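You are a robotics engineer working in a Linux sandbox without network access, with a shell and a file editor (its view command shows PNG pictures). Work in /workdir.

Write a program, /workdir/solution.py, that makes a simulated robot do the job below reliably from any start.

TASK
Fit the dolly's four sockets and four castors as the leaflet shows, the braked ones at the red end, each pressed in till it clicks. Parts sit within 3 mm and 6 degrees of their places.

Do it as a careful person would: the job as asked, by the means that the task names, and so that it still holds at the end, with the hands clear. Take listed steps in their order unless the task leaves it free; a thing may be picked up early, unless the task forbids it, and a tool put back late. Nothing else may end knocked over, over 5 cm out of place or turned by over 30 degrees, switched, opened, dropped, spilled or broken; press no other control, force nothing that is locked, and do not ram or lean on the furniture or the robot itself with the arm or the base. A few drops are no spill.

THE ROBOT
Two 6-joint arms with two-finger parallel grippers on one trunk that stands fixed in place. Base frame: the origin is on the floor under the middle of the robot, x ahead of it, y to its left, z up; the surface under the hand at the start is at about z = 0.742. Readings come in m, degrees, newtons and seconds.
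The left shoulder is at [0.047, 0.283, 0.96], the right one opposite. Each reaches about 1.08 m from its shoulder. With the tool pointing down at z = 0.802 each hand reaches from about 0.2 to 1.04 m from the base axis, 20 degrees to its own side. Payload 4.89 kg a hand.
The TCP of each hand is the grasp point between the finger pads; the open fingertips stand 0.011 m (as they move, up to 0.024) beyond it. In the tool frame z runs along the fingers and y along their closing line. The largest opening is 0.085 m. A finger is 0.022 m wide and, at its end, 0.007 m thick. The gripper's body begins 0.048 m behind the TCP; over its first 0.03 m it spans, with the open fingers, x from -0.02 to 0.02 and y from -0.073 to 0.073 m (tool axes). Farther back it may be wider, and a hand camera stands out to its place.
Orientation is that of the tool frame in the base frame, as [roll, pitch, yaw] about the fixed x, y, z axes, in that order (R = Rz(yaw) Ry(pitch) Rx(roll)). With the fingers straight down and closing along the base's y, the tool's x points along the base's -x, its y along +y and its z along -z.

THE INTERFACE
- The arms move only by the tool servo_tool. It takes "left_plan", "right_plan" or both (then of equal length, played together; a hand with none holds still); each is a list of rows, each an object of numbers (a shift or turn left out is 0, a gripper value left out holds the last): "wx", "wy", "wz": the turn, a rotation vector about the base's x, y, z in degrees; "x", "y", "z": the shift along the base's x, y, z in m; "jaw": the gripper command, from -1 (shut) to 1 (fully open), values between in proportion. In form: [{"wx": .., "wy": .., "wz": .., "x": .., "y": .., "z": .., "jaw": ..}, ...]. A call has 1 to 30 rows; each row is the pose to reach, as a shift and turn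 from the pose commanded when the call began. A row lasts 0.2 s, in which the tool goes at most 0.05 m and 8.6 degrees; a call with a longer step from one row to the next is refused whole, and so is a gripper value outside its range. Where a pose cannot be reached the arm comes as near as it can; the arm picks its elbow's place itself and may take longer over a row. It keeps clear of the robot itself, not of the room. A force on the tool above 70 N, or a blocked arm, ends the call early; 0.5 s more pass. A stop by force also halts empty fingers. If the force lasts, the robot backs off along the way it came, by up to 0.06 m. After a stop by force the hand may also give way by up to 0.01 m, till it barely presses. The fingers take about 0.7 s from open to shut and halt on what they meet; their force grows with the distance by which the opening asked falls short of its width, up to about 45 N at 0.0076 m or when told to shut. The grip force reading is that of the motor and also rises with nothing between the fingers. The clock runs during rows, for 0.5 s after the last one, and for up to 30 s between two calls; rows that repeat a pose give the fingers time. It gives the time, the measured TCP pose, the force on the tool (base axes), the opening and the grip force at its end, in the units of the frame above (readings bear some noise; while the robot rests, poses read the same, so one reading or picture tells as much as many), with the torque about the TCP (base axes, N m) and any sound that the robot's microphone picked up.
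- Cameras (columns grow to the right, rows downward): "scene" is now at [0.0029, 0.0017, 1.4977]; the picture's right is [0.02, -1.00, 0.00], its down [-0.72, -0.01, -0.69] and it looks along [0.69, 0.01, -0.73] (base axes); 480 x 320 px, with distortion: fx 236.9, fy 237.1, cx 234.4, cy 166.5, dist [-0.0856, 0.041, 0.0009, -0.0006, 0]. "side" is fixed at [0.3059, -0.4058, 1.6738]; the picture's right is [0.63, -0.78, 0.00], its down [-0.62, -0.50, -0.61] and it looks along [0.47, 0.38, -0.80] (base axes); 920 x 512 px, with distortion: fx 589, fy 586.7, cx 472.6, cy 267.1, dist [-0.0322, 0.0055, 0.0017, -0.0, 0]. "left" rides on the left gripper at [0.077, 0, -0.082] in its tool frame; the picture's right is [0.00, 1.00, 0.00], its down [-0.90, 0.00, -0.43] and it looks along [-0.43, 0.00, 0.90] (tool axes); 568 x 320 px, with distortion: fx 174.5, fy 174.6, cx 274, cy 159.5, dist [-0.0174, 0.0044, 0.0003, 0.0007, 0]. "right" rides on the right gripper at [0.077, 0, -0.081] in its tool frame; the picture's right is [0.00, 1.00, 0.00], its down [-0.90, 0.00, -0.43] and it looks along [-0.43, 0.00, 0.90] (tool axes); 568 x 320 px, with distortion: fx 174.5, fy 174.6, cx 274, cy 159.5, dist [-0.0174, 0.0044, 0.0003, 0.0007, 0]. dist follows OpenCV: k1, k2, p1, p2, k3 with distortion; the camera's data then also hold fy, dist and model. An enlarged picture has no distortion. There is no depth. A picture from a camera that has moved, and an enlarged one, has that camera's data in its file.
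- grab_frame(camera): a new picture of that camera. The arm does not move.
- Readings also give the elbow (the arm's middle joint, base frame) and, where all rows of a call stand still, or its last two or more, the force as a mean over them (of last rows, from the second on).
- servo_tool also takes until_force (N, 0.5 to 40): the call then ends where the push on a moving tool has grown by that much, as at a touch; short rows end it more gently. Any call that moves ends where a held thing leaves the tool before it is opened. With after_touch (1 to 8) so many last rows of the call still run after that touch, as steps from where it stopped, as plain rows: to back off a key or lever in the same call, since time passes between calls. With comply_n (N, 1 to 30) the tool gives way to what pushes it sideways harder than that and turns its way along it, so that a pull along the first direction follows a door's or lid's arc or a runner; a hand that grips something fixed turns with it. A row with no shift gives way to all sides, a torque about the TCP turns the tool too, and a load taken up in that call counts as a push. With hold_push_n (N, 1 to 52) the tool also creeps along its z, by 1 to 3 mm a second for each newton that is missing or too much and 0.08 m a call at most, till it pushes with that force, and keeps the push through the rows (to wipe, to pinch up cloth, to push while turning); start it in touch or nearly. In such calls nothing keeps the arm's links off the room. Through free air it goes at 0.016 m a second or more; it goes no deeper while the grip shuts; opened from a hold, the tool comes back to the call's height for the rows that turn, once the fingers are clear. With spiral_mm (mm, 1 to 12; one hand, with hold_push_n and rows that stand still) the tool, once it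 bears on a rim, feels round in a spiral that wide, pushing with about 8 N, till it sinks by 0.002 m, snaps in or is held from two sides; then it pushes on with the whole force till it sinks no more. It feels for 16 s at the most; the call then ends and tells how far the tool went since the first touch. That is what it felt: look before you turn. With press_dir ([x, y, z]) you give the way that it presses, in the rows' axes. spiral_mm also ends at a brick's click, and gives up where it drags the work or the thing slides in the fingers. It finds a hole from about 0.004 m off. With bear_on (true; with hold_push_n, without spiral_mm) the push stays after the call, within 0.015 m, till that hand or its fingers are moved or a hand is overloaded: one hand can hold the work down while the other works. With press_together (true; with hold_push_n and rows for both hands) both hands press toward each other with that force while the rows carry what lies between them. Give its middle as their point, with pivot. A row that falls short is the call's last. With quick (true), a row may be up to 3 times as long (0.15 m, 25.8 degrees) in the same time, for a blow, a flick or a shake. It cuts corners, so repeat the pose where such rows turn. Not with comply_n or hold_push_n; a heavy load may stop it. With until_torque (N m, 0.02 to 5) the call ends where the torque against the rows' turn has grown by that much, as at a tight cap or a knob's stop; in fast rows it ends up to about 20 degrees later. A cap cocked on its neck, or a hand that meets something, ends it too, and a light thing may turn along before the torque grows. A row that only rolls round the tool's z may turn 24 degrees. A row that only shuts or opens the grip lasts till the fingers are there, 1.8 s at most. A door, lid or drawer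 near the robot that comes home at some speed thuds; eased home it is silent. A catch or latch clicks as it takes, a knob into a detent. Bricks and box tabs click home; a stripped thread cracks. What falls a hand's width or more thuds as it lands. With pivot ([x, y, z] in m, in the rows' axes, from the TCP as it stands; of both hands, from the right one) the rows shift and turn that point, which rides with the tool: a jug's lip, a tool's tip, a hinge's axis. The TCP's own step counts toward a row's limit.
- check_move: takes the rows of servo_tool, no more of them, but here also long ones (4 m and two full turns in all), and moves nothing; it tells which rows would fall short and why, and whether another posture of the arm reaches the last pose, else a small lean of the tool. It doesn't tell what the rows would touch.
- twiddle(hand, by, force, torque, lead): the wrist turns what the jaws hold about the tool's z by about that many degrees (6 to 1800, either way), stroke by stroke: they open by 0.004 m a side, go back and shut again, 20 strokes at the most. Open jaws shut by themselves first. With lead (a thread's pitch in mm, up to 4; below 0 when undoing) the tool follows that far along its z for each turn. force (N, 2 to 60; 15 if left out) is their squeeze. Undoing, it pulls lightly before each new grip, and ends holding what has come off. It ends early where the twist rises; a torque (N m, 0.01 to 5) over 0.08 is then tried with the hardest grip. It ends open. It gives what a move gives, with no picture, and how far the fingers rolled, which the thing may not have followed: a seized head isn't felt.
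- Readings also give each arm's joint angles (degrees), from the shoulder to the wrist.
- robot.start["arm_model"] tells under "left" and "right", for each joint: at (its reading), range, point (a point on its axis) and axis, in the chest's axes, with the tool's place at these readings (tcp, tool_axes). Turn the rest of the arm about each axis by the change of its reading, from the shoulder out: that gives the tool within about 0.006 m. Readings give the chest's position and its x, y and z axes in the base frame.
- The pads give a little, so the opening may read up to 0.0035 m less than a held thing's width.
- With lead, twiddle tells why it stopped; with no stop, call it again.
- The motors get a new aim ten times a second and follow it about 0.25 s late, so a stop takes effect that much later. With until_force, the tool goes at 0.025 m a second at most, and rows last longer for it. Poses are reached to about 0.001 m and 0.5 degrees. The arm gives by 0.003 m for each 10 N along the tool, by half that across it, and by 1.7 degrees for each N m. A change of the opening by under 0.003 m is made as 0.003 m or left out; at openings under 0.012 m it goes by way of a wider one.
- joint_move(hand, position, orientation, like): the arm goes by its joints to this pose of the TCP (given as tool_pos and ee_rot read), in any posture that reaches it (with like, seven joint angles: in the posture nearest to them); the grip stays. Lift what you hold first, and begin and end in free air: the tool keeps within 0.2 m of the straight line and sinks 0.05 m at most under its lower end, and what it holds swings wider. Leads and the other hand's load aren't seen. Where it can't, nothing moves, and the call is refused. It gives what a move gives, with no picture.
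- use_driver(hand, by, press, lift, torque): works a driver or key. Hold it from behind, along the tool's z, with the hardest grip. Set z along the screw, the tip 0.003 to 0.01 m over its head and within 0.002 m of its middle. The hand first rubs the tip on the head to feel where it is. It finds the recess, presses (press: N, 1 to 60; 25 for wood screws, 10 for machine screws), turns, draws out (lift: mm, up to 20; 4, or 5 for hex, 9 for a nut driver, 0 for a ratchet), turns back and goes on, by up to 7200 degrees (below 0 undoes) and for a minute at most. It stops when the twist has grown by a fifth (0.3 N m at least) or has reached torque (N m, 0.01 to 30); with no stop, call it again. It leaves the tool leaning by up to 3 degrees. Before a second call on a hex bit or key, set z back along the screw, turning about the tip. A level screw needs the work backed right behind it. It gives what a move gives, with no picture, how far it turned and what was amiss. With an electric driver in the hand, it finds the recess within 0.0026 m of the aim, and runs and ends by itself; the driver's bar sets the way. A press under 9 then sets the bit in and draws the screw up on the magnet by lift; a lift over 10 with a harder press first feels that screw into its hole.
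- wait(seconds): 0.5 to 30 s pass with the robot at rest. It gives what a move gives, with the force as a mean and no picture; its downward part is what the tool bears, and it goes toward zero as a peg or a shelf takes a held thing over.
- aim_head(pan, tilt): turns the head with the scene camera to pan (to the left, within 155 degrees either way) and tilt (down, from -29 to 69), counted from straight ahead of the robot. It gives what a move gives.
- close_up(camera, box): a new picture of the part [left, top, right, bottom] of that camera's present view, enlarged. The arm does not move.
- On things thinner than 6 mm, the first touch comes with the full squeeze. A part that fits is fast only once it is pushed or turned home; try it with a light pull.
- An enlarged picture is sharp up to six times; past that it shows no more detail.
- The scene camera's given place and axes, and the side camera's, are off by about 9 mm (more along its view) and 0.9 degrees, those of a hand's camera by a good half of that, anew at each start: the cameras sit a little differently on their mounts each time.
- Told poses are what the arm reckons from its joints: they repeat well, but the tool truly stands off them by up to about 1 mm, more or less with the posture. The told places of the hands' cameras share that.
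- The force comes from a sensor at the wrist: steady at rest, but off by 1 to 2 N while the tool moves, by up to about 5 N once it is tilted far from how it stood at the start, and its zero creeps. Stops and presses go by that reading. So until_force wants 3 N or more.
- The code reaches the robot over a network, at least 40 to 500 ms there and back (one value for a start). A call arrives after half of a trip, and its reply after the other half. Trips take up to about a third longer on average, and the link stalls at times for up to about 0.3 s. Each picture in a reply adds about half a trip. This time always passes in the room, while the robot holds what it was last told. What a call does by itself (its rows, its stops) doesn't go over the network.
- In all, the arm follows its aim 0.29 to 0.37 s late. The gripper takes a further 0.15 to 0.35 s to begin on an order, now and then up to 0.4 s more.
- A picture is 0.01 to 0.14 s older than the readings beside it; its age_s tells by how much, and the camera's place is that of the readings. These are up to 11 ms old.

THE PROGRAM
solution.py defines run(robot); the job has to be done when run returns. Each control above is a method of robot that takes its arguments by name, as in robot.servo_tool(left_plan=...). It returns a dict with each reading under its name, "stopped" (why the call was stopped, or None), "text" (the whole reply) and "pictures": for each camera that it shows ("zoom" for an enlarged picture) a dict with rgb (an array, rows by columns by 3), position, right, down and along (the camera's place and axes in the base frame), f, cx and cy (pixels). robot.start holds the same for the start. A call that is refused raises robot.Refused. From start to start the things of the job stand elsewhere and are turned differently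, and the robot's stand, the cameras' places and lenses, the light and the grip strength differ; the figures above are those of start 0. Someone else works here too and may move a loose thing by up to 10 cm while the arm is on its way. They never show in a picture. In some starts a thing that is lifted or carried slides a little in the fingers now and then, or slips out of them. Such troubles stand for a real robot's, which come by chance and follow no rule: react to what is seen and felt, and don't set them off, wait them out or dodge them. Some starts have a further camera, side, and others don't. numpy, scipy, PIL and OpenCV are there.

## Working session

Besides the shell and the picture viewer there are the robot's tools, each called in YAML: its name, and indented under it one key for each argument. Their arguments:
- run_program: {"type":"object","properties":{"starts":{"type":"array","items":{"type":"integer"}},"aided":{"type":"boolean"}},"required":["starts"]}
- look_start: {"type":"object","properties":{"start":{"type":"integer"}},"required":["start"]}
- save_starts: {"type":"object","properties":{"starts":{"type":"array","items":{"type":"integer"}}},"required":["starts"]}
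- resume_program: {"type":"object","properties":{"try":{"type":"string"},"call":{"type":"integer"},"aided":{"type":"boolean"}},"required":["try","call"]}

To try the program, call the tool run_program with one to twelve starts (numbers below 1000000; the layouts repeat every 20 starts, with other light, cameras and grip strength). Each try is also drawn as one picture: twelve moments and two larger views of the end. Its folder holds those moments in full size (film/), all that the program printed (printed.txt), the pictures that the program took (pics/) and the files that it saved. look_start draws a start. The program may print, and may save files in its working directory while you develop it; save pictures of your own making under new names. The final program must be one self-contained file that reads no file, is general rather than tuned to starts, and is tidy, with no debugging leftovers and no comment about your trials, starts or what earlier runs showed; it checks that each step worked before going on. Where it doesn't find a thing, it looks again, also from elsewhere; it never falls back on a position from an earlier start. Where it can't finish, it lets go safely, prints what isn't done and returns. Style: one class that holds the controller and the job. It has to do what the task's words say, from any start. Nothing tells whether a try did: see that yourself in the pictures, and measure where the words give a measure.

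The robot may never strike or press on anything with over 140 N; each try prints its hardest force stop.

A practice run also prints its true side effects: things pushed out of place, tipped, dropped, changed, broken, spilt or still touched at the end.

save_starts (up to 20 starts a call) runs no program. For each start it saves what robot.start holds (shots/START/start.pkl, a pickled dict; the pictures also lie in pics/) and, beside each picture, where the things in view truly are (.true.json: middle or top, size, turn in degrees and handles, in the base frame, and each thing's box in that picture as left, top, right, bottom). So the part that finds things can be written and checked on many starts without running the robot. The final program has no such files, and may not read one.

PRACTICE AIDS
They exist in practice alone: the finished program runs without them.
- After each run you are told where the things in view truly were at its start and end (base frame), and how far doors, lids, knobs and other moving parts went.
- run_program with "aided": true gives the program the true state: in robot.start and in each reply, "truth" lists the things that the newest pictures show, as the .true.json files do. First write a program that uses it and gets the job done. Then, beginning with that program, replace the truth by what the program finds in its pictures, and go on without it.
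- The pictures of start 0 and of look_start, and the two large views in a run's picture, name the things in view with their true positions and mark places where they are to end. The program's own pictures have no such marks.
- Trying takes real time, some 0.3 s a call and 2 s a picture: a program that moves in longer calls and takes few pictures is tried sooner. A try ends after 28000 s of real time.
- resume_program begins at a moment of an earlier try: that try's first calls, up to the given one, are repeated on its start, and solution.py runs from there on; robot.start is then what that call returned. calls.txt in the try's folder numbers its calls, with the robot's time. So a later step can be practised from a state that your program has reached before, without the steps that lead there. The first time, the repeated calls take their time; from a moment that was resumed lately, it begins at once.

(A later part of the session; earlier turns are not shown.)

```bash
cd /workdir && cat dev/p00_head.py dev/p30_arm.py dev/p40_room.py
```

```text
"""Fits the dolly's four sockets and four castors as its leaflet shows."""
import re
from contextlib import suppress

import cv2
import numpy as np
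from scipy import ndimage
from scipy.spatial.transform import Rotation


class DollyJob:
    """The controller and the job. Lengths are in metres and angles in degrees unless a name says otherwise."""

    # The robot: joint limits that keep an arm off the trunk, and how far cameras and arms may be off.
    SIDE = {"left": 1, "right": -1}
    OTHER = {"left": "right", "right": "left"}
    UP = np.array([0.0, 0.0, 1.0])
    DOWN = np.diag([-1.0, 1.0, -1.0])
    OPEN = 0.085
    LIMITS = np.array([[-90, -45, 14, -60, 34, -170], [57, 107, 158, 227, 146, 170]])
    MOUNT_SPREAD = np.array([0.004, 0.004, 0.006, 0.012, 0.012, 0.012])
    ARM_ERROR = 4e-4
    SIZE_ERROR = 0.01
    NEAR = 0.05

    # The table, its map, and the hues (log red and blue over green) of table, wood, neutral and red things.
    TABLE = 0.742
    AREA = np.array([[0.3, -0.8], [1.3, 0.8]])
    CELL = 0.002
    RADII = np.array([0.0035, 0.008, 0.015, 0.022, 0.042, 0.062])
    PAINTS = ("black", "grey", "steel", "red", "wood", "paper", "green")
    HUES = np.array([[(0, -0.03), (0.03, 0.05)], [(0.17, 0.1), (0.62, -0.5)], [(0.1, 0.32), (0.26, 0.26)],
                     [(1, 0.15), (3, 0.15)]])
    WOOD_OVER_TABLE = np.array([0.62, 0.36, 0.35])

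    # The kit: holes in the board's frame (the first two at its red end), and the parts that go into them.
    PARTS = {"socket": 4, "braked": 2, "plain": 2}
    HOLES = np.array([(x, y, 0.042) for x in (-0.125, 0.125) for y in (-0.085, 0.085)])
    HOMES = {"socket": (0, 1, 2, 3), "braked": (0, 1), "plain": (2, 3)}
    SHANK = {"socket": 0.024, "braked": 0.018, "plain": 0.018}
    TALLEST = 0.09
    FLANGE = 0.008
    AXLE = np.array([0.017, 0, 0.0397])
    WHEEL = 0.025

    # The handling: heights for letting go, offsets for finding a hole, and (margin, spare opening, cost) of grasps.
    LET_GO = {"socket": 0.011, "braked": 0.003, "plain": 0.003}
    GAP = 0.004
    PROBES = sorted(((0.0014 * step + 0.0007 * (row % 2), 0.0012 * row, 0) for row in range(-2, 3)
                     for step in range(-4, 5)), key=lambda probe: np.hypot(probe[0], 2 * probe[1]))
    FITS = ((0.005, 0.011, 0), (0.0025, 0.008, 1), (0.001, 0.0045, 2.5), (0, 0.0025, 5))
    REGRASP = 4
    SETBACKS = 12

    def __init__(self, robot):
        self.robot = robot
        self.reading = robot.start
        self.random = np.random.default_rng(0)
        self.lens = robot.start["pictures"]
        self.seat = {hand: np.linalg.inv(self.tool(hand)) @ self.told_pose(self.lens[hand]) for hand in self.SIDE}
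        self.mount = {hand: np.eye(4) for hand in self.SIDE}
        self.calibrated = set()
        self.shapes = {"socket": self.socket_shape(), "braked": self.castor_shape(True),
                       "plain": self.castor_shape(False), "board": self.board_shape(), "rack": self.rack_shape(),
                       "pegs": self.pegs_shape(), "leaflet": self.leaflet_shape(),
                       "red end": self.shape(self.board_shape()["solids"][1:2], 1)}
        self.grasps = {kind: self.grasp_table(kind) for kind in self.PARTS}
        self.things = []
        self.surveys = 0
        self.surveyed = False
        self.worktop = None
        self.board = None
        self.fitted = {}
        self.held = None
        self.clicked = False
        self.blocked = False

    # ------------------------------------------------------------------ the arms

    def call(self, control, **arguments):
        """Works a control of the robot, keeps its readings, and listens for a click."""
        reply = getattr(self.robot, control)(**arguments)
        if "left_tool_pos" in reply:
            self.reading = reply
        self.clicked |= bool(re.search(r"heard:.*(snap|click)", reply["text"]))
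        return reply

    def tool(self, hand):
        rot = Rotation.from_euler("xyz", self.reading[hand + "_ee_rot"], degrees=True).as_matrix()
        return self.pose(rot, self.reading[hand + "_tool_pos"])

    def width(self, hand):
        return self.reading[hand + "_grip_width"]

    def force(self, hand):
        return np.array(self.reading[hand + "_contact_force"])

    def arm_root(self, hand):
        return np.array([0.06, 0.42 * self.SIDE[hand], 0.96])

    def joints(self, hand, poses):
        """Joint angles for tool poses, with the elbow up; not a number where a pose is out of reach."""
        side, x, z = self.SIDE[hand], poses[..., :3, 0], poses[..., :3, 2]
        wrist = poses[..., :3, 3] - 0.242 * z - self.arm_root(hand)
        with np.errstate(invalid="ignore"):
            offset = np.arcsin(0.134 / np.hypot(wrist[..., 0], wrist[..., 1]))
            heading = np.arctan2(wrist[..., 1], wrist[..., 0]) + side * offset
            ahead = np.stack([np.cos(heading), np.sin(heading), 0 * heading], -1)
            across = np.cross(self.UP, ahead)
            link = self.unit(np.cross(z, across))
            out, rise = np.sum((wrist - 0.1 * link) * ahead, -1), (wrist - 0.1 * link)[..., 2]
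            elbow = np.arccos((out ** 2 + rise ** 2 - 0.425 ** 2 - 0.392 ** 2) / (2 * 0.425 * 0.392))
            shoulder = np.arctan2(out, rise) - np.arctan2(0.392 * np.sin(elbow), 0.425 + 0.392 * np.cos(elbow))
            pitch = shoulder + elbow - np.arctan2(-link[..., 2], np.sum(link * ahead, -1))
            lean = np.arccos(np.clip(side * np.sum(z * across, -1), -1, 1))
            roll = side * np.arctan2(-np.sum(x * np.cross(link, z), -1), -np.sum(x * link, -1))
        return np.degrees(np.stack([-side * heading, shoulder, elbow, pitch, lean, roll], -1))

    def joint_way(self, hand, start, poses):
        """How far the busiest joint turns from one tool pose to each of some others."""
        return np.nan_to_num(np.abs(self.joints(hand, poses) - self.joints(hand, start)).max(1))

    def reachable(self, hand, poses, margin=0):
        """Whether the arm gets to tool poses, clear of the trunk and of the other arm's shoulder."""
        angles = self.joints(hand, poses)
        ahead = poses[..., 0, 3] - 0.242 * poses[..., 0, 2] > 0.24 + margin / 300
        return ahead & np.all((angles > self.LIMITS[0] + margin) & (angles < self.LIMITS[1] - margin), -1)

    def arm_frames(self, hand, angles):
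        """For joint angles: the tool's poses, the elbow's places and the frames at the forearm's end."""
        side = self.SIDE[hand]
        base, shoulder, elbow, pitch, lean, roll = np.moveaxis(angles, -1, 0)
        plane = self.about(2, -side * base)
        bend = self.arm_root(hand) + plane @ self.about(1, shoulder) @ [0, 0, 0.425]
        end = bend + plane @ self.about(1, shoulder + elbow) @ [0, 0, 0.392]
        wrist = plane @ self.about(1, shoulder + elbow - pitch)
        rot = wrist @ self.about(0, side * (90 - lean)) @ self.about(2, side * roll) @ self.DOWN
        return self.pose(rot, end + wrist @ [0.1, -0.134 * side, 0] + 0.242 * rot[..., 2]), bend, self.pose(wrist, end)

    def line(self, start, end, step=0.04):
        """Poses along the straight way between two poses."""
        spin = Rotation.from_matrix(end[:3, :3] @ start[:3, :3].T).as_rotvec()
        shift = end[:3, 3] - start[:3, 3]
        count = int(np.ceil(max(np.linalg.norm(shift) / step, np.degrees(np.linalg.norm(spin)) / 7.5, 1)))
        share = np.arange(1, count + 1)[:, None] / count
        return self.pose(self.turn(share * spin) @ start[:3, :3], start[:3, 3] + share * shift)

    def swing(self, hand, start, end):
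        """Poses along the way on which all joints turn evenly, a row apart."""
        first, last = self.joints(hand, np.array([start, end]))
        poses = self.arm_frames(hand, first + np.linspace(0, 1, 241)[:, None] * (last - first))[0]
        spins = Rotation.from_matrix(poses[1:, :3, :3] @ poses[:-1, :3, :3].transpose(0, 2, 1)).magnitude()
        shifts = np.linalg.norm(np.diff(poses[:, :3, 3], axis=0), axis=1)
        rows = np.cumsum(np.maximum(shifts / 0.04, np.degrees(spins) / 7))
        marks = np.linspace(0, rows[-1], int(rows[-1]) + 2)[1:-1]
        return np.concatenate([poses[1 + np.searchsorted(rows, marks)], [end]])

    def follow(self, hand, poses, opening=None, **options):
        """Leads the tool through poses. Gives the reason why it was stopped, if it was."""
        start = self.tool(hand)
        poses = np.concatenate([poses, poses[-1:]])
        for batch in np.array_split(poses, np.ceil(len(poses) / 23)):
            spins = Rotation.from_matrix(batch[:, :3, :3] @ start[:3, :3].T).as_rotvec(degrees=True)
            rows = [dict(zip(("x", "y", "z", "wx", "wy", "wz"), map(float, row)))
                    for row in np.c_[batch[:, :3, 3] - start[:3, 3], spins]]
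            if opening is not None:
                rows[0]["jaw"] = self.jaw(opening)
            stopped = self.call("servo_tool", **{hand + "_plan": rows}, **options)["stopped"]
            if stopped:
                return stopped
            if self.apart(self.tool(hand), batch[-1])[0] > 0.01:
                self.blocked = not self.blocked
                raise RuntimeError(f"the {hand} hand fell short of its aim")
            start = batch[-1]
        return None

    def jaw(self, opening):
        return float(np.clip(2 * opening / self.OPEN - 1, -1, 1))

    def grip(self, hand, opening):
        self.call("servo_tool", **{hand + "_plan": [{"jaw": self.jaw(opening)}]})

    # ------------------------------------------------------------------ taking pictures

    def told_pose(self, picture):
        """The camera's pose as a picture's data give it."""
        axes = np.array([picture["right"], picture["down"], picture["along"]], float).T
        return self.pose(Rotation.from_matrix(axes).as_matrix(), picture["position"])

    def close_up(self, hand, point, radius):
        """An enlarged view from a hand's camera of the ball round a point."""
        lens = self.lens[hand]
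        local = np.linalg.solve(self.tool(hand) @ self.seat[hand] @ self.mount[hand], [*point, 1])[:3]
        size = np.array(lens["rgb"].shape[1::-1])
        share = lens["f"] * radius * np.linalg.norm(local) / local[2] ** 2 / size[1]
        half = size * np.clip(share, 1 / 12, 1 / 2)
        middle = np.clip(np.array([lens["cx"], lens["cy"]]) + lens["f"] * local[:2] / local[2], half, size - half)
        box = [float(side) for side in (*(middle - half), *(middle + half))]
        view = self.view_of(hand, self.call("close_up", camera=hand, box=box)["pictures"]["zoom"])
        view["screens"] = [(self.hand_shape(self.width(hand)), self.tool(hand))]
        return view

    def vantage(self, hand, point, rot, distance, below=0.0):
        """Tool poses from which a point lies so far from the camera and so many degrees below its axis."""
        camera = self.seat[hand] @ self.mount[hand]
        sight = camera[:3, 3] + distance * camera[:3, :3] @ self.about(0, -below) @ self.UP
        return self.pose(rot, point - rot @ sight)


    # ------------------------------------------------------------------ keeping clear of what stands on the table

    def heights(self, without=None):
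        """A map of how high the things on the table stand."""
        heights = np.full(np.rint((self.AREA[1] - self.AREA[0]) / self.CELL).astype(int), self.TABLE, np.float32)
        for shape, pose in self.placed(self.others(without)):
            corners = self.carry(pose, shape["corners"])
            bounds = (np.array([corners.min(0), corners.max(0)])[:, :2] - self.AREA[0]) / self.CELL + [[-1], [2]]
            low, high = bounds.clip(0, heights.shape).astype(int)
            cells = np.mgrid[low[0]:high[0], low[1]:high[1]].reshape(2, -1)
            places, top = self.AREA[0] + cells.T * self.CELL, corners[:, 2].max()
            ends = [self.carry(np.linalg.inv(pose), np.c_[places, np.full(len(places), z)]) for z in (top, self.TABLE)]
            shares = self.pierce(shape, *ends, -self.CELL / 4).min(1)
            heights[tuple(cells)] = np.maximum(heights[tuple(cells)], top - shares * (top - self.TABLE))
        return heights

    def obstacles(self, hand, least):
        """The height map with a least height. The other arm, while it holds a part, bars all room over and under it."""
        heights, other = np.maximum(self.heights(), least), self.OTHER[hand]
        if self.held and self.held["hand"] == other:
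            centres, radii = self.balls(other, self.tool(other)[None], self.width(other))
            for (row, column), radius in zip((np.nan_to_num(centres[0, :, :2]) - self.AREA[0]) / self.CELL, radii):
                cv2.circle(heights, (int(column), int(row)), int((radius + 0.02) / self.CELL), 2.0, -1)
        return heights

    def others(self, thing):
        return [other for other in self.things if other is not thing]

    def relief(self, heights, aside, above):
        """For each size of ball, a map of how high its centre has to stay to keep those margins."""
        maps = []
        for radius in self.RADII:
            step, height = max(int((radius + aside) / self.CELL / 5), 1), 1.04 * radius + above
            coarse = cv2.dilate(heights, np.ones((step, step), np.uint8))[::step, ::step]
            span = (1.04 * radius + aside) / self.CELL / step
            out = np.hypot(*np.mgrid[-int(span):int(span) + 1, -int(span):int(span) + 1]) / span
            lowest = np.max([cv2.dilate(coarse, np.uint8(out <= outer)) + height * np.sqrt(1 - inner ** 2)
                             for inner, outer in ((0, 0.55), (0.55, 0.85), (0.85, 1))], 0)
            maps.append((lowest, self.CELL * step))
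        return maps

    def headroom(self, relief, centres, radii):
        """How far the lowest of some balls stays over the relief."""
        sizes = np.searchsorted(self.RADII, radii - 1e-6)
        least = np.inf
        for size in np.unique(sizes):
            lowest, cell = relief[size]
            chosen = centres[..., sizes == size, :]
            cells = np.clip((chosen[..., :2] - self.AREA[0]) / cell + 0.5, 0, np.array(lowest.shape) - 1).astype(int)
            least = np.minimum(least, (chosen[..., 2] - lowest[cells[..., 0], cells[..., 1]]).min(-1))
        return least

    def balls(self, hand, poses, width, load=()):
        """Balls that fill hand, load, wrist and forearm at each tool pose, as centres and radii."""
        _, elbow, wrist = self.arm_frames(hand, self.joints(hand, poses))
        centres, radii = self.hand_balls(width)
        across = -0.134 * self.SIDE[hand]
        arm = np.concatenate([self.carry(wrist, [(0, 0, 0), (0, across / 2, 0), (0, across, 0), (0.1, across, 0)]),
                              elbow[:, None] + np.linspace(0, 0.8, 4)[:, None] * (wrist[:, :3, 3] - elbow)[:, None]], 1)
        return (np.concatenate([self.carry(poses, [*centres, *load]), arm], 1),
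                np.concatenate([radii, np.zeros(len(load)), np.full(arm.shape[1], self.RADII[-1])]))

    def clearance(self, hand, poses, width, relief, load=()):
        """How far arm, hand and load stay over the relief at each tool pose; below zero where it is out of reach."""
        result = np.full(poses.shape[:-2], -1.0)
        able = self.reachable(hand, poses)
        if able.any():
            result[able] = self.headroom(relief, *self.balls(hand, poses[able], width, load))
        return result

    def load(self, hand):
        """Points of what a hand holds, in its tool frame."""
        if not self.held or self.held["hand"] != hand:
            return ()
        return self.carry(np.linalg.inv(self.held["grasp"]), self.shapes[self.held["kind"]]["corners"][::3])

    def route(self, hand, end, width):
        """A free way for the tool to a pose: up a little, across, and down."""
        heights, load = self.obstacles(hand, 0 if self.surveyed else self.TABLE + self.TALLEST), self.load(hand)
        tight, wide = self.relief(heights, 0, 0), self.relief(heights, 0.015, 0.015)

        def climbs(pose):
            inward = self.unit((self.arm_root(hand) - pose[:3, 3]) * [1, 1, 0])
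            shifts = [rise * (self.UP + back * inward) for rise in (0.03, 0.07, 0.12, 0.2, 0.3)
                      for back in ((0.8, 0) if self.blocked else (0, 0.8))]
            ways = [pose[None]] + [np.array([pose, *self.line(pose, self.pose(pos=shift) @ pose)]) for shift in shifts]
            floor = min(self.clearance(hand, pose[None], width, tight, load)[0], 0)
            return [way for way in ways if self.clearance(hand, way, width, tight, load).min() >= floor
                    and self.clearance(hand, way[-1:], width, wide, load)[0] > 0]

        ends = climbs(end)
        pairs = [(first, last) for first in climbs(self.tool(hand)) for last in ends]
        for first, last in sorted(pairs, key=lambda pair: pair[0][-1, 2, 3] + pair[1][-1, 2, 3]):
            across = self.swing(hand, first[-1], last[-1])
            if self.clearance(hand, across, width, wide, load).min() > 0:
                return np.concatenate([first[1:], across, last[-2::-1]])
        raise RuntimeError(f"there is no free way for the {hand} hand")

    def cross(self, hand, end, opening=None):
        """Takes a hand along a free way to a pose, and checks that it arrived with its load."""
        stopped = self.follow(hand, self.route(hand, end, max(self.width(hand), opening or 0)), opening)
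        self.check_hold()
        if stopped:
            raise RuntimeError(f"the {hand} hand did not arrive ({stopped})")

    def rest(self, hand):
        """Takes a hand out of the way, high up at its own side."""
        pose = self.pose(self.DOWN, [0.43, 0.57 * self.SIDE[hand], 1.08])
        if self.apart(self.tool(hand), pose)[0] > 0.03:
            self.cross(hand, pose)

    def travel(self, hand, end, opening=None):
        """Takes a hand through free air to a pose, after the other hand has made way."""
        self.rest(self.OTHER[hand])
        self.cross(hand, end, opening)

    def slide(self, hand, end, until_force=None):
        """Moves the tool straight to a pose, by touch if a force is given. Tells whether it was stopped."""
        if until_force:
            return bool(self.follow(hand, self.line(self.tool(hand), end, 0.004), until_force=until_force))
        return bool(self.follow(hand, self.line(self.tool(hand), end, 0.02)))
```

```bash
cd /workdir && cat dev/p60_plan.py dev/p50_look.py
```

```text
    # ------------------------------------------------------------------ choosing grasps

    def grip_lines(self, kind):
        """Where a part can be pinched (mm): middle, closing axis, width, and depths in the fingers with their costs."""
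        x, y, z = np.eye(3)
        if kind == "socket":
            return [((0, 0, 4), y, 28, {7: 0, 11: 0.4, 3.5: 2}), ((0, 0, -15), y, 17.8, {9: 1, 5: 1.5}),
                    ((0, 0, -8), z, 32, {9: 2, 4: 3})]
        return ([((8, 0, 28), y, 28, {20: 0, 12: 0.5, 5: 2})]
                + [(1000 * self.AXLE, self.about(1, turn) @ x, 50,
                    {12: 0.3 + abs(turn) / 40, 6.5: 0.6 + abs(turn) / 40}) for turn in range(-45, 46, 15)]
                + [((0, 0, -3.5), self.about(2, turn) @ x, 32, {12: 3}) for turn in range(0, 180, 45)]
                + [((0, 0, -12.5), self.about(2, turn) @ x, 10, {10: 4, 5: 5}) for turn in np.arange(0, 180, 22.5)])

    def grasp_table(self, kind):
        """Tool poses in a part's frame that keep the hand clear of it, each with those alike by symmetry."""
        shape, rows = self.shapes[kind], []
        spins = self.pose(self.about(2, np.arange(0, 360, 15 if kind == "socket" else 360)))
        for middle, axis, width, depths in self.grip_lines(kind):
            width = width / 1000
            start = self.frame(axis, self.unit(np.cross(axis, [0, 1e-6, 1] if axis[2] == 0 else [0, 1, 0])))
            rots = start @ self.about(1, np.arange(0, 360, 15))
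            if kind != "socket" or axis[2]:
                rots = rots[:1] if kind == "socket" else rots
                rots = np.concatenate([rots, rots @ self.about(2, 180)])
            for depth, cost in depths.items():
                poses = self.backed(self.pose(rots, np.array(middle) / 1000), self.fingertips(width) - depth / 1000)
                free = np.ones(len(poses), bool)
                for spare, back in ((0.0005, 0), (0.003, 0.012), (0.003, 0.025), (0.003, 0.04)):
                    centres, radii = self.hand_balls(width + 2 * spare)
                    gaps = self.distance(shape, self.carry(self.backed(poses, back), centres)) - radii
                    free &= np.all(gaps > np.where(radii > 0.01, 0.002, 0), 1)
                rows += [(spins @ pose, width, cost) for pose in poses[free]]
        poses, widths, costs = map(np.array, zip(*rows))
        firm = (kind != "socket") & (widths == 0.028) & (poses[:, 0, 2, 2] < -0.8)
        return {"poses": poses, "width": widths, "cost": costs, "firm": firm}

    def effort(self, hand, poses):
        """How awkward tool poses are for an arm; infinite where it can't get there and away again."""
        tilt = self.angle(-poses[..., :3, 2], self.UP)
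        able = (tilt < 62) & self.reachable(hand, poses, 2) & self.reachable(hand, self.raised(poses, 0.055), 1)
        return np.where(able, (tilt / 42) ** 2 + 0.6 * ~self.reachable(hand, poses, 12), np.inf)

    def access(self, kind, places, reliefs):
        """For each place of a part, hand and grasp: the cost of gripping it there, the tool's pose and the opening."""
        table = self.grasps[kind]
        tools = places[:, None, None] @ table["poses"]
        costs = np.full((len(self.SIDE),) + tools.shape[:3], np.inf)
        openings = np.zeros(costs.shape)
        for number, hand in enumerate(self.SIDE):
            for width in np.unique(table["width"]):
                index = np.array(np.nonzero((tools[..., 2, 2] < -0.45) & (table["width"] == width)[:, None]))
                effort = self.effort(hand, tools[tuple(index)])
                index, effort = index[:, effort < np.inf], effort[effort < np.inf]
                for relief, (_, spare, extra) in zip(reliefs[::-1], self.FITS[::-1]):
                    for opening, back in ((width, 0), *((width + 2 * spare, back) for back in (0, 0.015, 0.04, 0.07))):
                        free = self.clearance(hand, self.backed(tools[tuple(index)], back), opening, relief) > 0
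                        index, effort = index[:, free], effort[free]
                    costs[number][tuple(index)], openings[number][tuple(index)] = effort + extra, width + 2 * spare
        best = costs.argmin(3)[..., None]
        tools = np.take_along_axis(tools[None], best[..., None, None], 3)[:, :, :, 0]
        openings = np.take_along_axis(openings, best, 3)[..., 0]
        return [values.swapaxes(0, 1) for values in (costs.min(3), tools, openings)]

    def free_holes(self, thing):
        """The holes that are ready to take a part of this kind and hold no other."""
        castor = thing["kind"] != "socket"
        taken = [self.hole_of(other) for other in self.others(thing)
                 if other["kind"] in self.PARTS and (other["kind"] != "socket") == castor]
        return [hole for hole in range(len(self.HOLES))
                if hole not in taken and (not castor or ("socket", hole) in self.fitted)]

    def room(self, heights, level):
        """The places of a map's cells, and how far each is from the table's edge and from what rises over a level."""
        cells = np.moveaxis(np.indices(heights.shape), 0, -1) * self.CELL + self.AREA[0]
        bare = (heights < level + 0.003) & (self.on_worktop(cells) > 0.01)
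        return cells, np.minimum(cv2.distanceTransform(np.uint8(bare), cv2.DIST_L2, 5) * self.CELL, 0.11)

    def resting_places(self, kind, heights):
        """Poses in which a part can be laid down on bare parts of the table."""
        cells, room = self.room(heights, self.TABLE)
        yaws = self.about(2, np.arange(0, 360, 30))
        if kind == "socket":
            rots = np.concatenate([yaws[:1], yaws @ self.about(1, 78)])
        else:
            rots = np.concatenate([yaws @ self.about(0, side) for side in (-90, 90)])
        shape, places = self.shapes[kind], []
        for anchor in ((0.55, 0), (0.62, 0.25), (0.62, -0.25)):
            spot = cells.reshape(-1, 2)[np.argmax(room - 0.15 * np.linalg.norm(cells - anchor, axis=-1))]
            places.append(self.pose(rots, np.c_[spot - (rots @ shape["middle"])[:, :2],
                                                self.TABLE + self.GAP - (shape["corners"] @ rots[:, 2].T).min(0)]))
        return np.concatenate(places)

    def plan(self, thing, detours, aside=False):
        """The first move on the cheapest way of a part to a home, with or without setting it down in between.

        With aside, the move only takes it to a bare place on the table."""
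        kind, table, heights = thing["kind"], self.grasps[thing["kind"]], self.heights(thing)
        reliefs = [self.relief(heights, margin, 0.001 + margin / 5) for margin, _, _ in self.FITS]
        holes = [] if aside else [hole for hole in self.free_holes(thing) if hole in self.HOMES[kind]]
        places, homes = [self.raised(self.home(kind, hole), self.LET_GO[kind]) for hole in holes], len(holes)
        extra = [-1.5 * (hole == self.hole_of(thing)) for hole in holes]
        if detours:
            for hole in self.free_holes(thing) if kind != "socket" and not aside else []:
                for yaw in range(-165, 166, 30):
                    places.append(self.home(kind, hole) @ self.pose(self.about(2, yaw), self.LET_GO[kind] * self.UP))
                    holes.append(hole)
                    extra.append(self.REGRASP + abs(yaw) / 400 + 1.5 * (hole not in self.HOMES[kind]))
            for place in self.resting_places(kind, heights):
                places.append(place)
                holes.append(None)
                extra.append(self.REGRASP + 1)
        costs, tools, openings = self.access(kind, np.array([thing["pose"]] + places), reliefs)
        taking, giving = costs + table["cost"], costs[1:] + np.reshape(extra, (-1, 1, 1))
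        giving[:homes] += (kind != "socket") * ~table["firm"] * (self.REGRASP + 4)
        onward = np.where((np.arange(len(places)) < homes) | aside, 0, np.inf)
        for _ in range(3 if detours and not aside else 0):
            onward[homes:] = (taking[1 + homes:] + (giving + onward[:, None, None]).min(0)).min((1, 2))
        total = taking[0] + giving + onward[:, None, None]
        if not np.isfinite(total).any():
            return {"cost": np.inf}
        place, hand, grasp = np.unravel_index(total.argmin(), total.shape)
        return {"cost": total.min(), "thing": thing, "hand": list(self.SIDE)[hand], "number": grasp,
                "grasp": np.linalg.solve(thing["pose"], tools[0, hand, grasp]), "opening": openings[0, hand, grasp],
                "place": places[place], "place grasp": np.linalg.solve(places[place], tools[1 + place, hand, grasp]),
                "release": openings[1 + place, hand, grasp], "hole": holes[place], "last": place < homes}

    def next_move(self, kind):
        """The best move for any part of a kind; where there is none, one that clears a neighbour away, or else None."""
        parts = self.loose(kind)
        neighbours = [other for name in self.PARTS for other in self.loose(name)
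                      if any(0 < np.linalg.norm(self.middle(other) - self.middle(part)) < 0.08 for part in parts)]
        stages = ((parts, False, False, 5), (parts, True, False, 32), (neighbours, True, True, 16))
        for things, detours, aside, limit in stages:
            moves = [self.plan(thing, detours, aside) for thing in things]
            move = min(moves, key=lambda move: move["cost"], default=None)
            if move and move["cost"] < limit:
                return move
        return None

    def fingertip_poses(self, centred):
        """Tool poses that put the lower edge of the shut fingertips at the origin, or their middle over it."""
        tilts = np.repeat([0, -12, 12, -25, 25, -38, 38], 12)
        rots = self.about(2, np.tile(np.arange(0, 360, 30), 7)) @ self.about(1, tilts) @ self.DOWN
        lower = -np.sign(rots[:, 2, 0]) * (tilts != 0)
        edges = np.c_[0.009 * lower, 0 * tilts, np.full(len(tilts), self.fingertips(0))]
        offsets = -np.einsum("nij,nj->ni", rots, edges)
        offsets[:, :2] += centred * edges[:, :1] * rots[:, :2, 0]
        return self.pose(rots, offsets)

    def plan_push(self, thing):
        """The best stroke of the shut fingertips that pushes a part into the open: its cost, hand, start and shift."""
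        heights, points = self.heights(thing), self.carry(thing["pose"], self.shapes[thing["kind"]]["points"])
        beside, behind = self.relief(self.heights(), 0.002, 0), self.relief(heights, 0.002, 0.0012)
        room, tips = self.room(heights, points[:, 2].min())[1], self.fingertip_poses(True)
        strokes = []
        for way in self.about(2, np.arange(0, 360, 20))[:, :, 0]:
            slid = points + np.multiply.outer([0.01, 0.025, 0.05], way)[:, None]
            gaps = room[tuple(np.moveaxis((slid[..., :2] - self.AREA[0]) / self.CELL, -1, 0).astype(int))]
            merit = 100 * min(gaps[-1].min(), 0.04) - 30 * np.mean(gaps == 0)
            for depth in (0.0045, 0.008, 0.014):
                level = points[:, 2].max() - depth
                upper = points[points[:, 2] > level - 0.001]
                middle = np.append(upper[:, :2].mean(0), level)
                starts = self.pose(pos=middle + (((upper - middle) @ way).min() - 0.018) * way) @ tips
                stroke = self.pose(pos=np.multiply.outer([0.015, 0.03, 0.045, 0.06], way))[:, None] @ starts
                for hand in self.SIDE:
                    free = np.minimum(self.clearance(hand, starts, 0, beside),
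                                      self.clearance(hand, stroke, 0, behind).min(0))
                    costs = np.where(free > 0, 3 * self.effort(hand, starts) - 150 * depth - merit, np.inf)
                    strokes.append((costs.min(), hand, starts[costs.argmin()], 0.06 * way))
        return min(strokes, key=lambda stroke: stroke[0] + self.random.normal(0, 0.3))

    # ------------------------------------------------------------------ looking over the table

    def middle(self, thing):
        return self.carry(thing["pose"], [self.shapes[thing["kind"]]["middle"]])[0]

    def home(self, kind, hole):
        """The pose of a part that is fitted at a hole of the board."""
        return self.board["pose"] @ self.pose(pos=self.HOLES[hole] + (kind != "socket") * self.FLANGE * self.UP)

    def hole_of(self, thing):
        """The hole in which a part stands, if any."""
        for hole in range(len(self.HOLES)):
            offset = (thing["pose"] - self.home(thing["kind"], hole))[:3, 3]
            if np.hypot(*offset[:2]) < 0.005 and offset[2] < 0.018 and self.angle(thing["pose"][:3, 2], self.UP) < 12:
                return hole
        return None

    def loose(self, kind):
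        """The known parts of a kind that are not fitted yet."""
        return [thing for thing in self.things if thing["kind"] == kind and not thing.get("fitted")]

    def move_board(self, pose):
        """Takes over a new pose for the board and for what is fitted to it."""
        self.board["pose"] = pose
        for (kind, hole), thing in self.fitted.items():
            thing["pose"] = self.home(kind, hole)

    def vantages(self, hand, point, count, axis=UP, cone=58):
        """Tool poses for looking at a point from well differing sides, best within a cone round an axis."""
        heights = self.obstacles(hand, self.TABLE + self.TALLEST)
        tilts = self.about(1, np.array([25, 10, -10, -30, -45]))
        rots = self.about(2, np.arange(0, 360, 30))[:, None] @ tilts @ self.DOWN
        poses = np.concatenate([self.vantage(hand, point, rots.reshape(-1, 3, 3), distance, below)
                                for below in (0, -22) for distance in (0.22, 0.27, 0.34)])
        free = self.clearance(hand, poses, self.OPEN, self.relief(heights, 0.02, 0.008)) > 0
        poses = poses[self.reachable(hand, poses, 4) & free]
        eyes = (poses @ self.seat[hand])[:, :3, 3]
        sights = self.unit(eyes - point)
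        rays = point + np.linspace(0.05, 0.2, 12)[:, None] * sights[:, None]
        hidden = self.headroom(self.relief(self.heights(), 0.005, 0), rays, np.zeros(12)) < 0
        askew = np.minimum(self.angle(sights, axis), self.angle(sights, -axis))
        cost = 8 * np.linalg.norm(eyes - point, axis=1) + 2 * hidden + (askew / cone) ** 4
        now, chosen = self.tool(hand), []
        while len(chosen) < min(count, len(poses)):
            best = np.argmin(cost + self.joint_way(hand, now, poses) / 300)
            chosen.append(poses[best])
            cost, now = cost + 3 * np.exp(-(self.angle(sights, sights[best]) / 42) ** 2), poses[best]
        return chosen

    def look(self, hand, pose, point, radius):
        self.travel(hand, pose, self.OPEN)
        return self.close_up(hand, point, radius)

    def overview(self, variant):
        """Views of the whole worktop from above; each variant looks from other places."""
        views = []
        for hand, side in self.SIDE.items():
            for y in (0.52, 0.28, 0.04):
                point = np.array([0.72 - 0.1 * (variant % 3), side * (y - 0.07 * (variant % 2)), self.TABLE])
                pose = self.vantage(hand, point, self.about(2, 90 * side) @ self.DOWN, 0.46, -12)
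                views.append(self.look(hand, pose, [0.76, *point[1:]], 0.24))
        return views

    def calibrate(self, hand):
        """Finds how a hand's camera sits on its mount from looks at one block of the board."""
        relief = self.relief(np.maximum(self.heights(), self.TABLE + self.TALLEST), 0.03, 0.008)
        looks = ((0, 0, 0.2, -25), (0, -30, 0.2, 0), (90, 0, 0.2, 15), (90, 25, 0.2, -10),
                 (-90, -20, 0.22, -20), (-90, 20, 0.2, 10))
        choices = []
        for block in self.carry(self.board["pose"], self.HOLES):
            poses = np.array([self.vantage(hand, block, self.about(2, yaw) @ self.about(1, tilt) @ self.DOWN, *sight)
                              for yaw, tilt, *sight in looks])
            poses = poses[self.clearance(hand, poses, self.OPEN, relief) > 0]
            choices.append((len(poses) - np.linalg.norm(block[:2] - [0.65, 0.1 * self.SIDE[hand]]), block, poses))
        _, block, poses = max(choices, key=lambda choice: choice[0])
        views = [self.look(hand, pose, block, 0.055) for pose in poses]
        pose, edges = self.fit(self.shapes["board"], self.board["pose"], views, [0.01, 0.01, 3e-4, 0.01, 0.01, 3],
                               (3, 3, 3, 2, 1.2, 0.8, 0.6), search=16, calibrate=True)
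        if edges < 0.5:
            self.mount[hand] = np.eye(4)
            raise RuntimeError("the board does not show where it was expected")
        self.move_board(pose)
        self.calibrated.add(hand)

    def settle(self, holder, views):
        """Corrects a holder's pose a little, if the views bear that out."""
        spread, screens = [0.003, 0.003, 1e-5, 0.01, 0.01, 0.5], self.placed(self.others(holder))
        pose, edges = self.fit(self.shapes[holder["kind"]], holder["pose"], views, spread, (3, 2, 1, 0.7), screens)
        if edges > 0.4:
            holder["pose"] = pose

    def examine(self, point):
        """Looks closely at a place and notes the part that lies there."""
        hand = "left" if point[1] > 0 else "right"
        views = [self.look(hand, pose, point, 0.07) for pose in self.vantages(hand, point, 3)]
        spots = self.spots(views, point - 0.045, point + 0.045, 0.003) if views else []
        thing = self.find_part(min(spots, key=lambda spot: np.linalg.norm(spot - point)), views) if len(spots) else None
        if thing:
            self.things.append(thing)
            for holder in self.things:
                if holder["kind"] in ("rack", "pegs") and np.linalg.norm(self.middle(holder) - point) < 0.16:
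                    self.settle(holder, views)
        return thing

    def missing(self):
        """How many parts have not been seen."""
        seen = [thing["kind"] for thing in self.things]
        return sum(max(count - seen.count(kind), 0) for kind, count in self.PARTS.items())

    def furnish(self, views):
        """Finds the table's edge and the large things on it, and keeps the known parts that still show."""
        before, self.things = self.things, []
        self.find_worktop(views)
        for kind in ("board", "leaflet", "rack", "pegs"):
            thing = self.find_furniture(kind, views)
            if thing is None and kind in ("leaflet", "board"):
                self.things = before
                raise RuntimeError(f"the {kind} was not found")
            self.things += [thing] if thing else []
        self.board = self.things[0]
        self.things += self.fitted.values()
        self.move_board(self.board["pose"])
        odds = [self.odds(view, self.printed()) for view in views]
        self.things += [thing for thing in before if thing["kind"] in self.PARTS and not thing.get("fitted")
                        and self.support(self.shapes[thing["kind"]], thing["pose"][None], views, odds)[0] > 4e-4]

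    def survey(self):
        """Finds the board, the holders, the leaflet and every loose part."""
        self.surveyed = False
        self.surveys += 1
        views = self.overview(self.surveys - 1)
        self.furnish(views)
        for hand in sorted(self.SIDE.keys() - self.calibrated, reverse=True):
            self.calibrate(hand)
            if self.calibrated == self.SIDE.keys():
                self.furnish(views)
        visited, side = [], 1
        while self.missing() and len(visited) < 14:
            spots = [spot for spot in self.spots(views, *self.AREA, 0.004)
                     if all(np.linalg.norm((spot - place)[:2]) > 0.02 for place in visited)]
            if not spots:
                break
            visited.append(next((spot for spot in spots[:self.missing()] if spot[1] * side > 0), spots[0]))
            side = np.sign(visited[-1][1])
            self.examine(visited[-1])
        self.surveyed = True
```

```bash
cd /workdir && head -5 runs/029_start2096/calls.txt | cut -c1-400; wc runs/029_start2096/calls.txt; ls runs/029_start2096/pics | wc -l; ls runs/029_start2096/film; cat dev/dbg.py dev/zd.py dev/zz_run.py; cat tmp/pp.py; ls tmp
```

```text
1 3.0 s servo_tool
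2 7.0 s servo_tool
3 7.3 s close_up
4 10.1 s servo_tool
5 10.4 s close_up
 373 1492 8241 runs/029_start2096/calls.txt
194
00_0s.png
01_25s.png
02_77s.png
03_112s.png
04_178s.png
05_228s.png
06_331s.png
07_412s.png
08_576s.png
09_721s.png
10_942s.png
11_993s.png


import pickle, time, traceback, sys, copy
np.set_printoptions(precision=4, suppress=True, linewidth=170)
KIND = {'dolly board': 'board', 'castor holder': 'rack', 'socket holder': 'pegs', 'dolly leaflet': 'leaflet', 'castor socket': 'socket', 'braked castor': 'braked', 'plain castor': 'plain'}
STATE = ('mount', 'calibrated', 'things', 'surveys', 'surveyed', 'worktop', 'board', 'fitted', 'held', 'clicked')
class Dbg(DollyJob):
    n = 0; all = []; force_nudge = None; nudged = []
    def nudge(self, parts): super().nudge([self.target] if self.target else parts)
    def plan_push(self, th):
        r = super().plan_push(th); self.say(' push', round(r[0], 1), r[1], r[2][:3, 3], r[2][:3, 2], r[3], self.desc(th)); return r
    def __init__(self, robot):
        self.log = []; self.truth = robot.start.get('truth'); self.marks = {}; self.peak = 0
        if not all(h in robot.start.get('pictures', {}) for h in ('left', 'right', 'scene')):
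            st = dict(robot.grab_frame(camera='scene')); pics = dict(st['pictures'])
            for h in ('left', 'right'): pics.update(robot.grab_frame(camera=h)['pictures'])
            st.update(robot.wait(seconds=0.5)); st['pictures'] = pics; self.n = 4
            class Shim:
                start = st
                def __getattr__(s, k): return getattr(robot, k)
            super().__init__(Shim())
        else: super().__init__(robot)
    def say(self, *a): print('%4d %4.0f' % (self.n, self.reading['t']), *a)
    def call(self, control, **k):
        try: r = super().call(control, **k)
        except self.robot.Refused as e:
            self.say('REFUSED', control, e); raise
        self.n += 1
        if r.get('truth'): self.truth = r['truth']
        extra = [l for l in r['text'].split('\n') if not l.startswith(('stop', 't:', 'left_', 'right_', 'chest', 'head pan', 'left joints', 'right joints'))]
        if control in ('servo_tool', 'wait') and (extra or r.get('stopped')):
            h = 'left' if 'left_plan' in k else 'right'
            self.say('     ', sys._getframe(1).f_code.co_name, re.sub(r'stopped in row|hand.: |the force on the tool changed by as much as was asked.*|the force on the tool changed by.*', '', r.get('stopped') or '')[:90], extra or '', np.array(r[h + '_tool_pos']), 'F', np.round(r[h + '_contact_force']).astype(int), 'w', r[h + '_grip_width'])
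        return r
    def close_up(self, hand, point, radius):
        v = super().close_up(hand, point, radius); v['n'] = self.n
        f, names = sys._getframe(1), []
        while f and len(names) < 6: names.append(f.f_code.co_name); f = f.f_back
        self.log.append(dict({k: x for k, x in v.items() if k not in ('image', 'screens', 'odds')}, point=np.array(point), mount=self.mount[hand].copy(), truth=self.truth,
                             tool=self.tool(hand), width=self.width(hand), tag=names, things=copy.deepcopy(self.things), held=copy.deepcopy(self.held)))
        return v
    def save(self): pickle.dump(self.log, open('log.pkl', 'wb')); pickle.dump(self.marks, open('marks.pkl', 'wb'))
    def st(self, h, tag=''):
        r = self.reading
        self.say('   ', tag, np.array(r[h + '_tool_pos']), 'F', np.round(r[h + '_contact_force']).astype(int), 'M', np.round(r[h + '_ft_torque'], 1), 'w', r[h + '_grip_width'])
    def desc(self, th):
        P = th['pose']; p = self.middle(th); s = '%s %s tilt %.0f yaw %.1f' % (th['kind'], p, self.angle(P[:3, 2], self.UP), np.degrees(np.arctan2(P[1, 0], P[0, 0])))
        c = [t for t in self.truth or [] if KIND.get(t['name']) == th['kind']]
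        if c:
            t = min(c, key=lambda t: np.linalg.norm(np.array(t['centre']) - p))
            s += ' | err %s tilt %s yaw %s' % (np.round(1000 * (p - t['centre']), 1), t.get('tilt'), t.get('yaw'))
        return s
    def fit(self, *a, **k):
        r = super().fit(*a, **k); self.last = r[1]; self.all = self.all[-8:] + [r[1]]; return r
    def furnish(self, views):
        super().furnish(views)
        for th in self.things[:4]: self.say(' furn', self.desc(th))
    def calibrate(self, hand):
        super().calibrate(hand); self.say(' calib', hand, round(self.last, 2), self.mount[hand][:3, 3], self.desc(self.board))
    def examine(self, point, *a):
        th = super().examine(point, *a); self.say(' examine', point, th and self.desc(th)); return th
    def confirm(self, hand, thing, *a):
        b = thing['pose']
        try: return super().confirm(hand, thing, *a)
        finally: self.say('  confirm', round(self.last, 2), np.round(1000 * (thing['pose'] - b)[:3, 3], 1), self.desc(thing))
    def take(self, move):
        super().take(move); self.st(move['hand'], 'took')
    def measure_hold(self, *a):
        b = self.held_pose(); self.all = []
        try: super().measure_hold(*a)
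        finally:
            if self.held:
                d, ang = self.apart(b, self.held_pose())
                self.say('  hold', np.round(self.all, 2), 'moved %.1f mm %.1f deg' % (1000 * d, ang), self.desc({'kind': self.held['kind'], 'pose': self.held_pose()}))
    def sight_board(self, view):
        P = self.board['pose']
        try:
            P = super().sight_board(view); return P
        finally:
            h = self.carry(np.linalg.inv(self.board['pose']), [self.held_pose()[:3, 3] - [0, 0, 0.06]])
            self.say('  board', round(self.last, 2), np.round(1000 * (self.carry(P, h) - self.carry(self.board['pose'], h))[0], 1), round(self.apart(P, self.board['pose'])[1], 2))
    def insert(self, *a):
        super().insert(*a); self.st(self.held['hand'], 'inserted')
    def press(self, hand):
        self.st(hand, 'press from'); super().press(hand); self.st(hand, 'pressed %s' % self.clicked)
    def next_move(self, kind):
        self.marks[self.n] = copy.deepcopy({k: getattr(self, k) for k in STATE if k != 'worktop'} | {'worktop': self.worktop['corners']})
        m = super().next_move(kind)
        if m is None or (self.force_nudge and m['cost'] > self.force_nudge[kind] and m['thing']['pose'][2, 2] < 0.5 and kind not in self.nudged):
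            self.nudged = self.nudged + [kind]; self.say('NUDGE', [self.desc(t) for t in self.loose(kind)]); self.target = m and m['thing']; return None
        th = m['thing']; tb = self.grasps[th['kind']]
        T = th['pose'] @ m['grasp']; T2 = m['place'] @ m['place grasp']
        self.say('MOVE', th['kind'], self.middle(th), m['hand'], 'cost', round(m['cost'], 1), 'w', tb['width'][m['number']], 'op', round(m['opening'], 3), 'tilts', round(self.angle(-T[:3, 2], self.UP)), round(self.angle(-T2[:3, 2], self.UP)), 'hole', m['hole'], m['last'])
        return m
    def survey(self, *a):
        self.say('SURVEY', *a); super().survey(*a)
    def go(self):
        try: self.run()
        except Exception: traceback.print_exc(file=sys.stdout)
        finally: self.save(); self.say('END', sorted(self.fitted))
def run(robot):
    import io, contextlib
    out = io.StringIO()
    with contextlib.redirect_stdout(out):
        d = Dbg(robot); d.go()
    open('notes.txt', 'w').write(out.getvalue())
    lines = out.getvalue().split('\n')
    print('\n'.join(l[:150] for l in lines if l.startswith(('Setback', 'Not done', 'Traceback')) or 'Error' in l or ' END ' in l and 0))


def run(robot):
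    DollyJob(robot).run()
import sys,glob,json,cv2,numpy as np
sys.path.insert(0,'/workdir/dev')
from off import sheet
run=sys.argv[1]; a,b=int(sys.argv[2]),int(sys.argv[3]); k=float(sys.argv[4]) if len(sys.argv)>4 else .5
F=sorted(glob.glob(f'runs/{run}/pics/*_zoom.json'),key=lambda f:int(f.split('/')[-1].split('_')[0]))
C=[l.split() for l in open(f'runs/{run}/calls.txt') if 'close_up' in l]
ims=[]
for f,c in zip(F,C):
    if a<=int(c[0])<=b:
        j=json.load(open(f)); 
        if j['position'][2]>1.15 and len(sys.argv)<6: continue
        im=cv2.resize(cv2.imread(f.replace('.json','.png'))[...,::-1],None,fx=k,fy=k,interpolation=cv2.INTER_AREA).copy()
        cv2.putText(im,'%s %ss %.2f %.2f'%(c[0],c[1],*j['position'][:2]),(2,12),0,.42,(255,255,0)); ims.append(im)
sheet(ims,'tmp/a.png',int(1750/ims[0].shape[1])); print(len(ims))
a.png
all3.sh
b.png
before_tidy.py
brief.sh
cases.pkl
chk.py
dev_022
e1.py
e2.py
e24.txt
e3.py
g1.py
g2.py
g3.py
h1.py
h2.py
h3.py
h4.py
h5.py
ins.py
k1.py
k2.py
k3.py
lab.npy
lab.py
m0.png
m1.png
mc.py
mc0.png
mc1.png
mount0.pkl
o1
o2
p1.py
p2.py
p3.py
pl.py
pp.py
px.pkl
reach.py
s1.py
s2.py
s3.py
s4.py
sb.py
solution_024.py
t.py
t1.py
t2.py
t3.py
t4.py
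t5.py
things104.pkl
things110.pkl
things116.pkl
things119.pkl
things201.pkl
things205.pkl
things207.pkl
things209.pkl
things211.pkl
things212.pkl
things213.pkl
things215.pkl
things217.pkl
```

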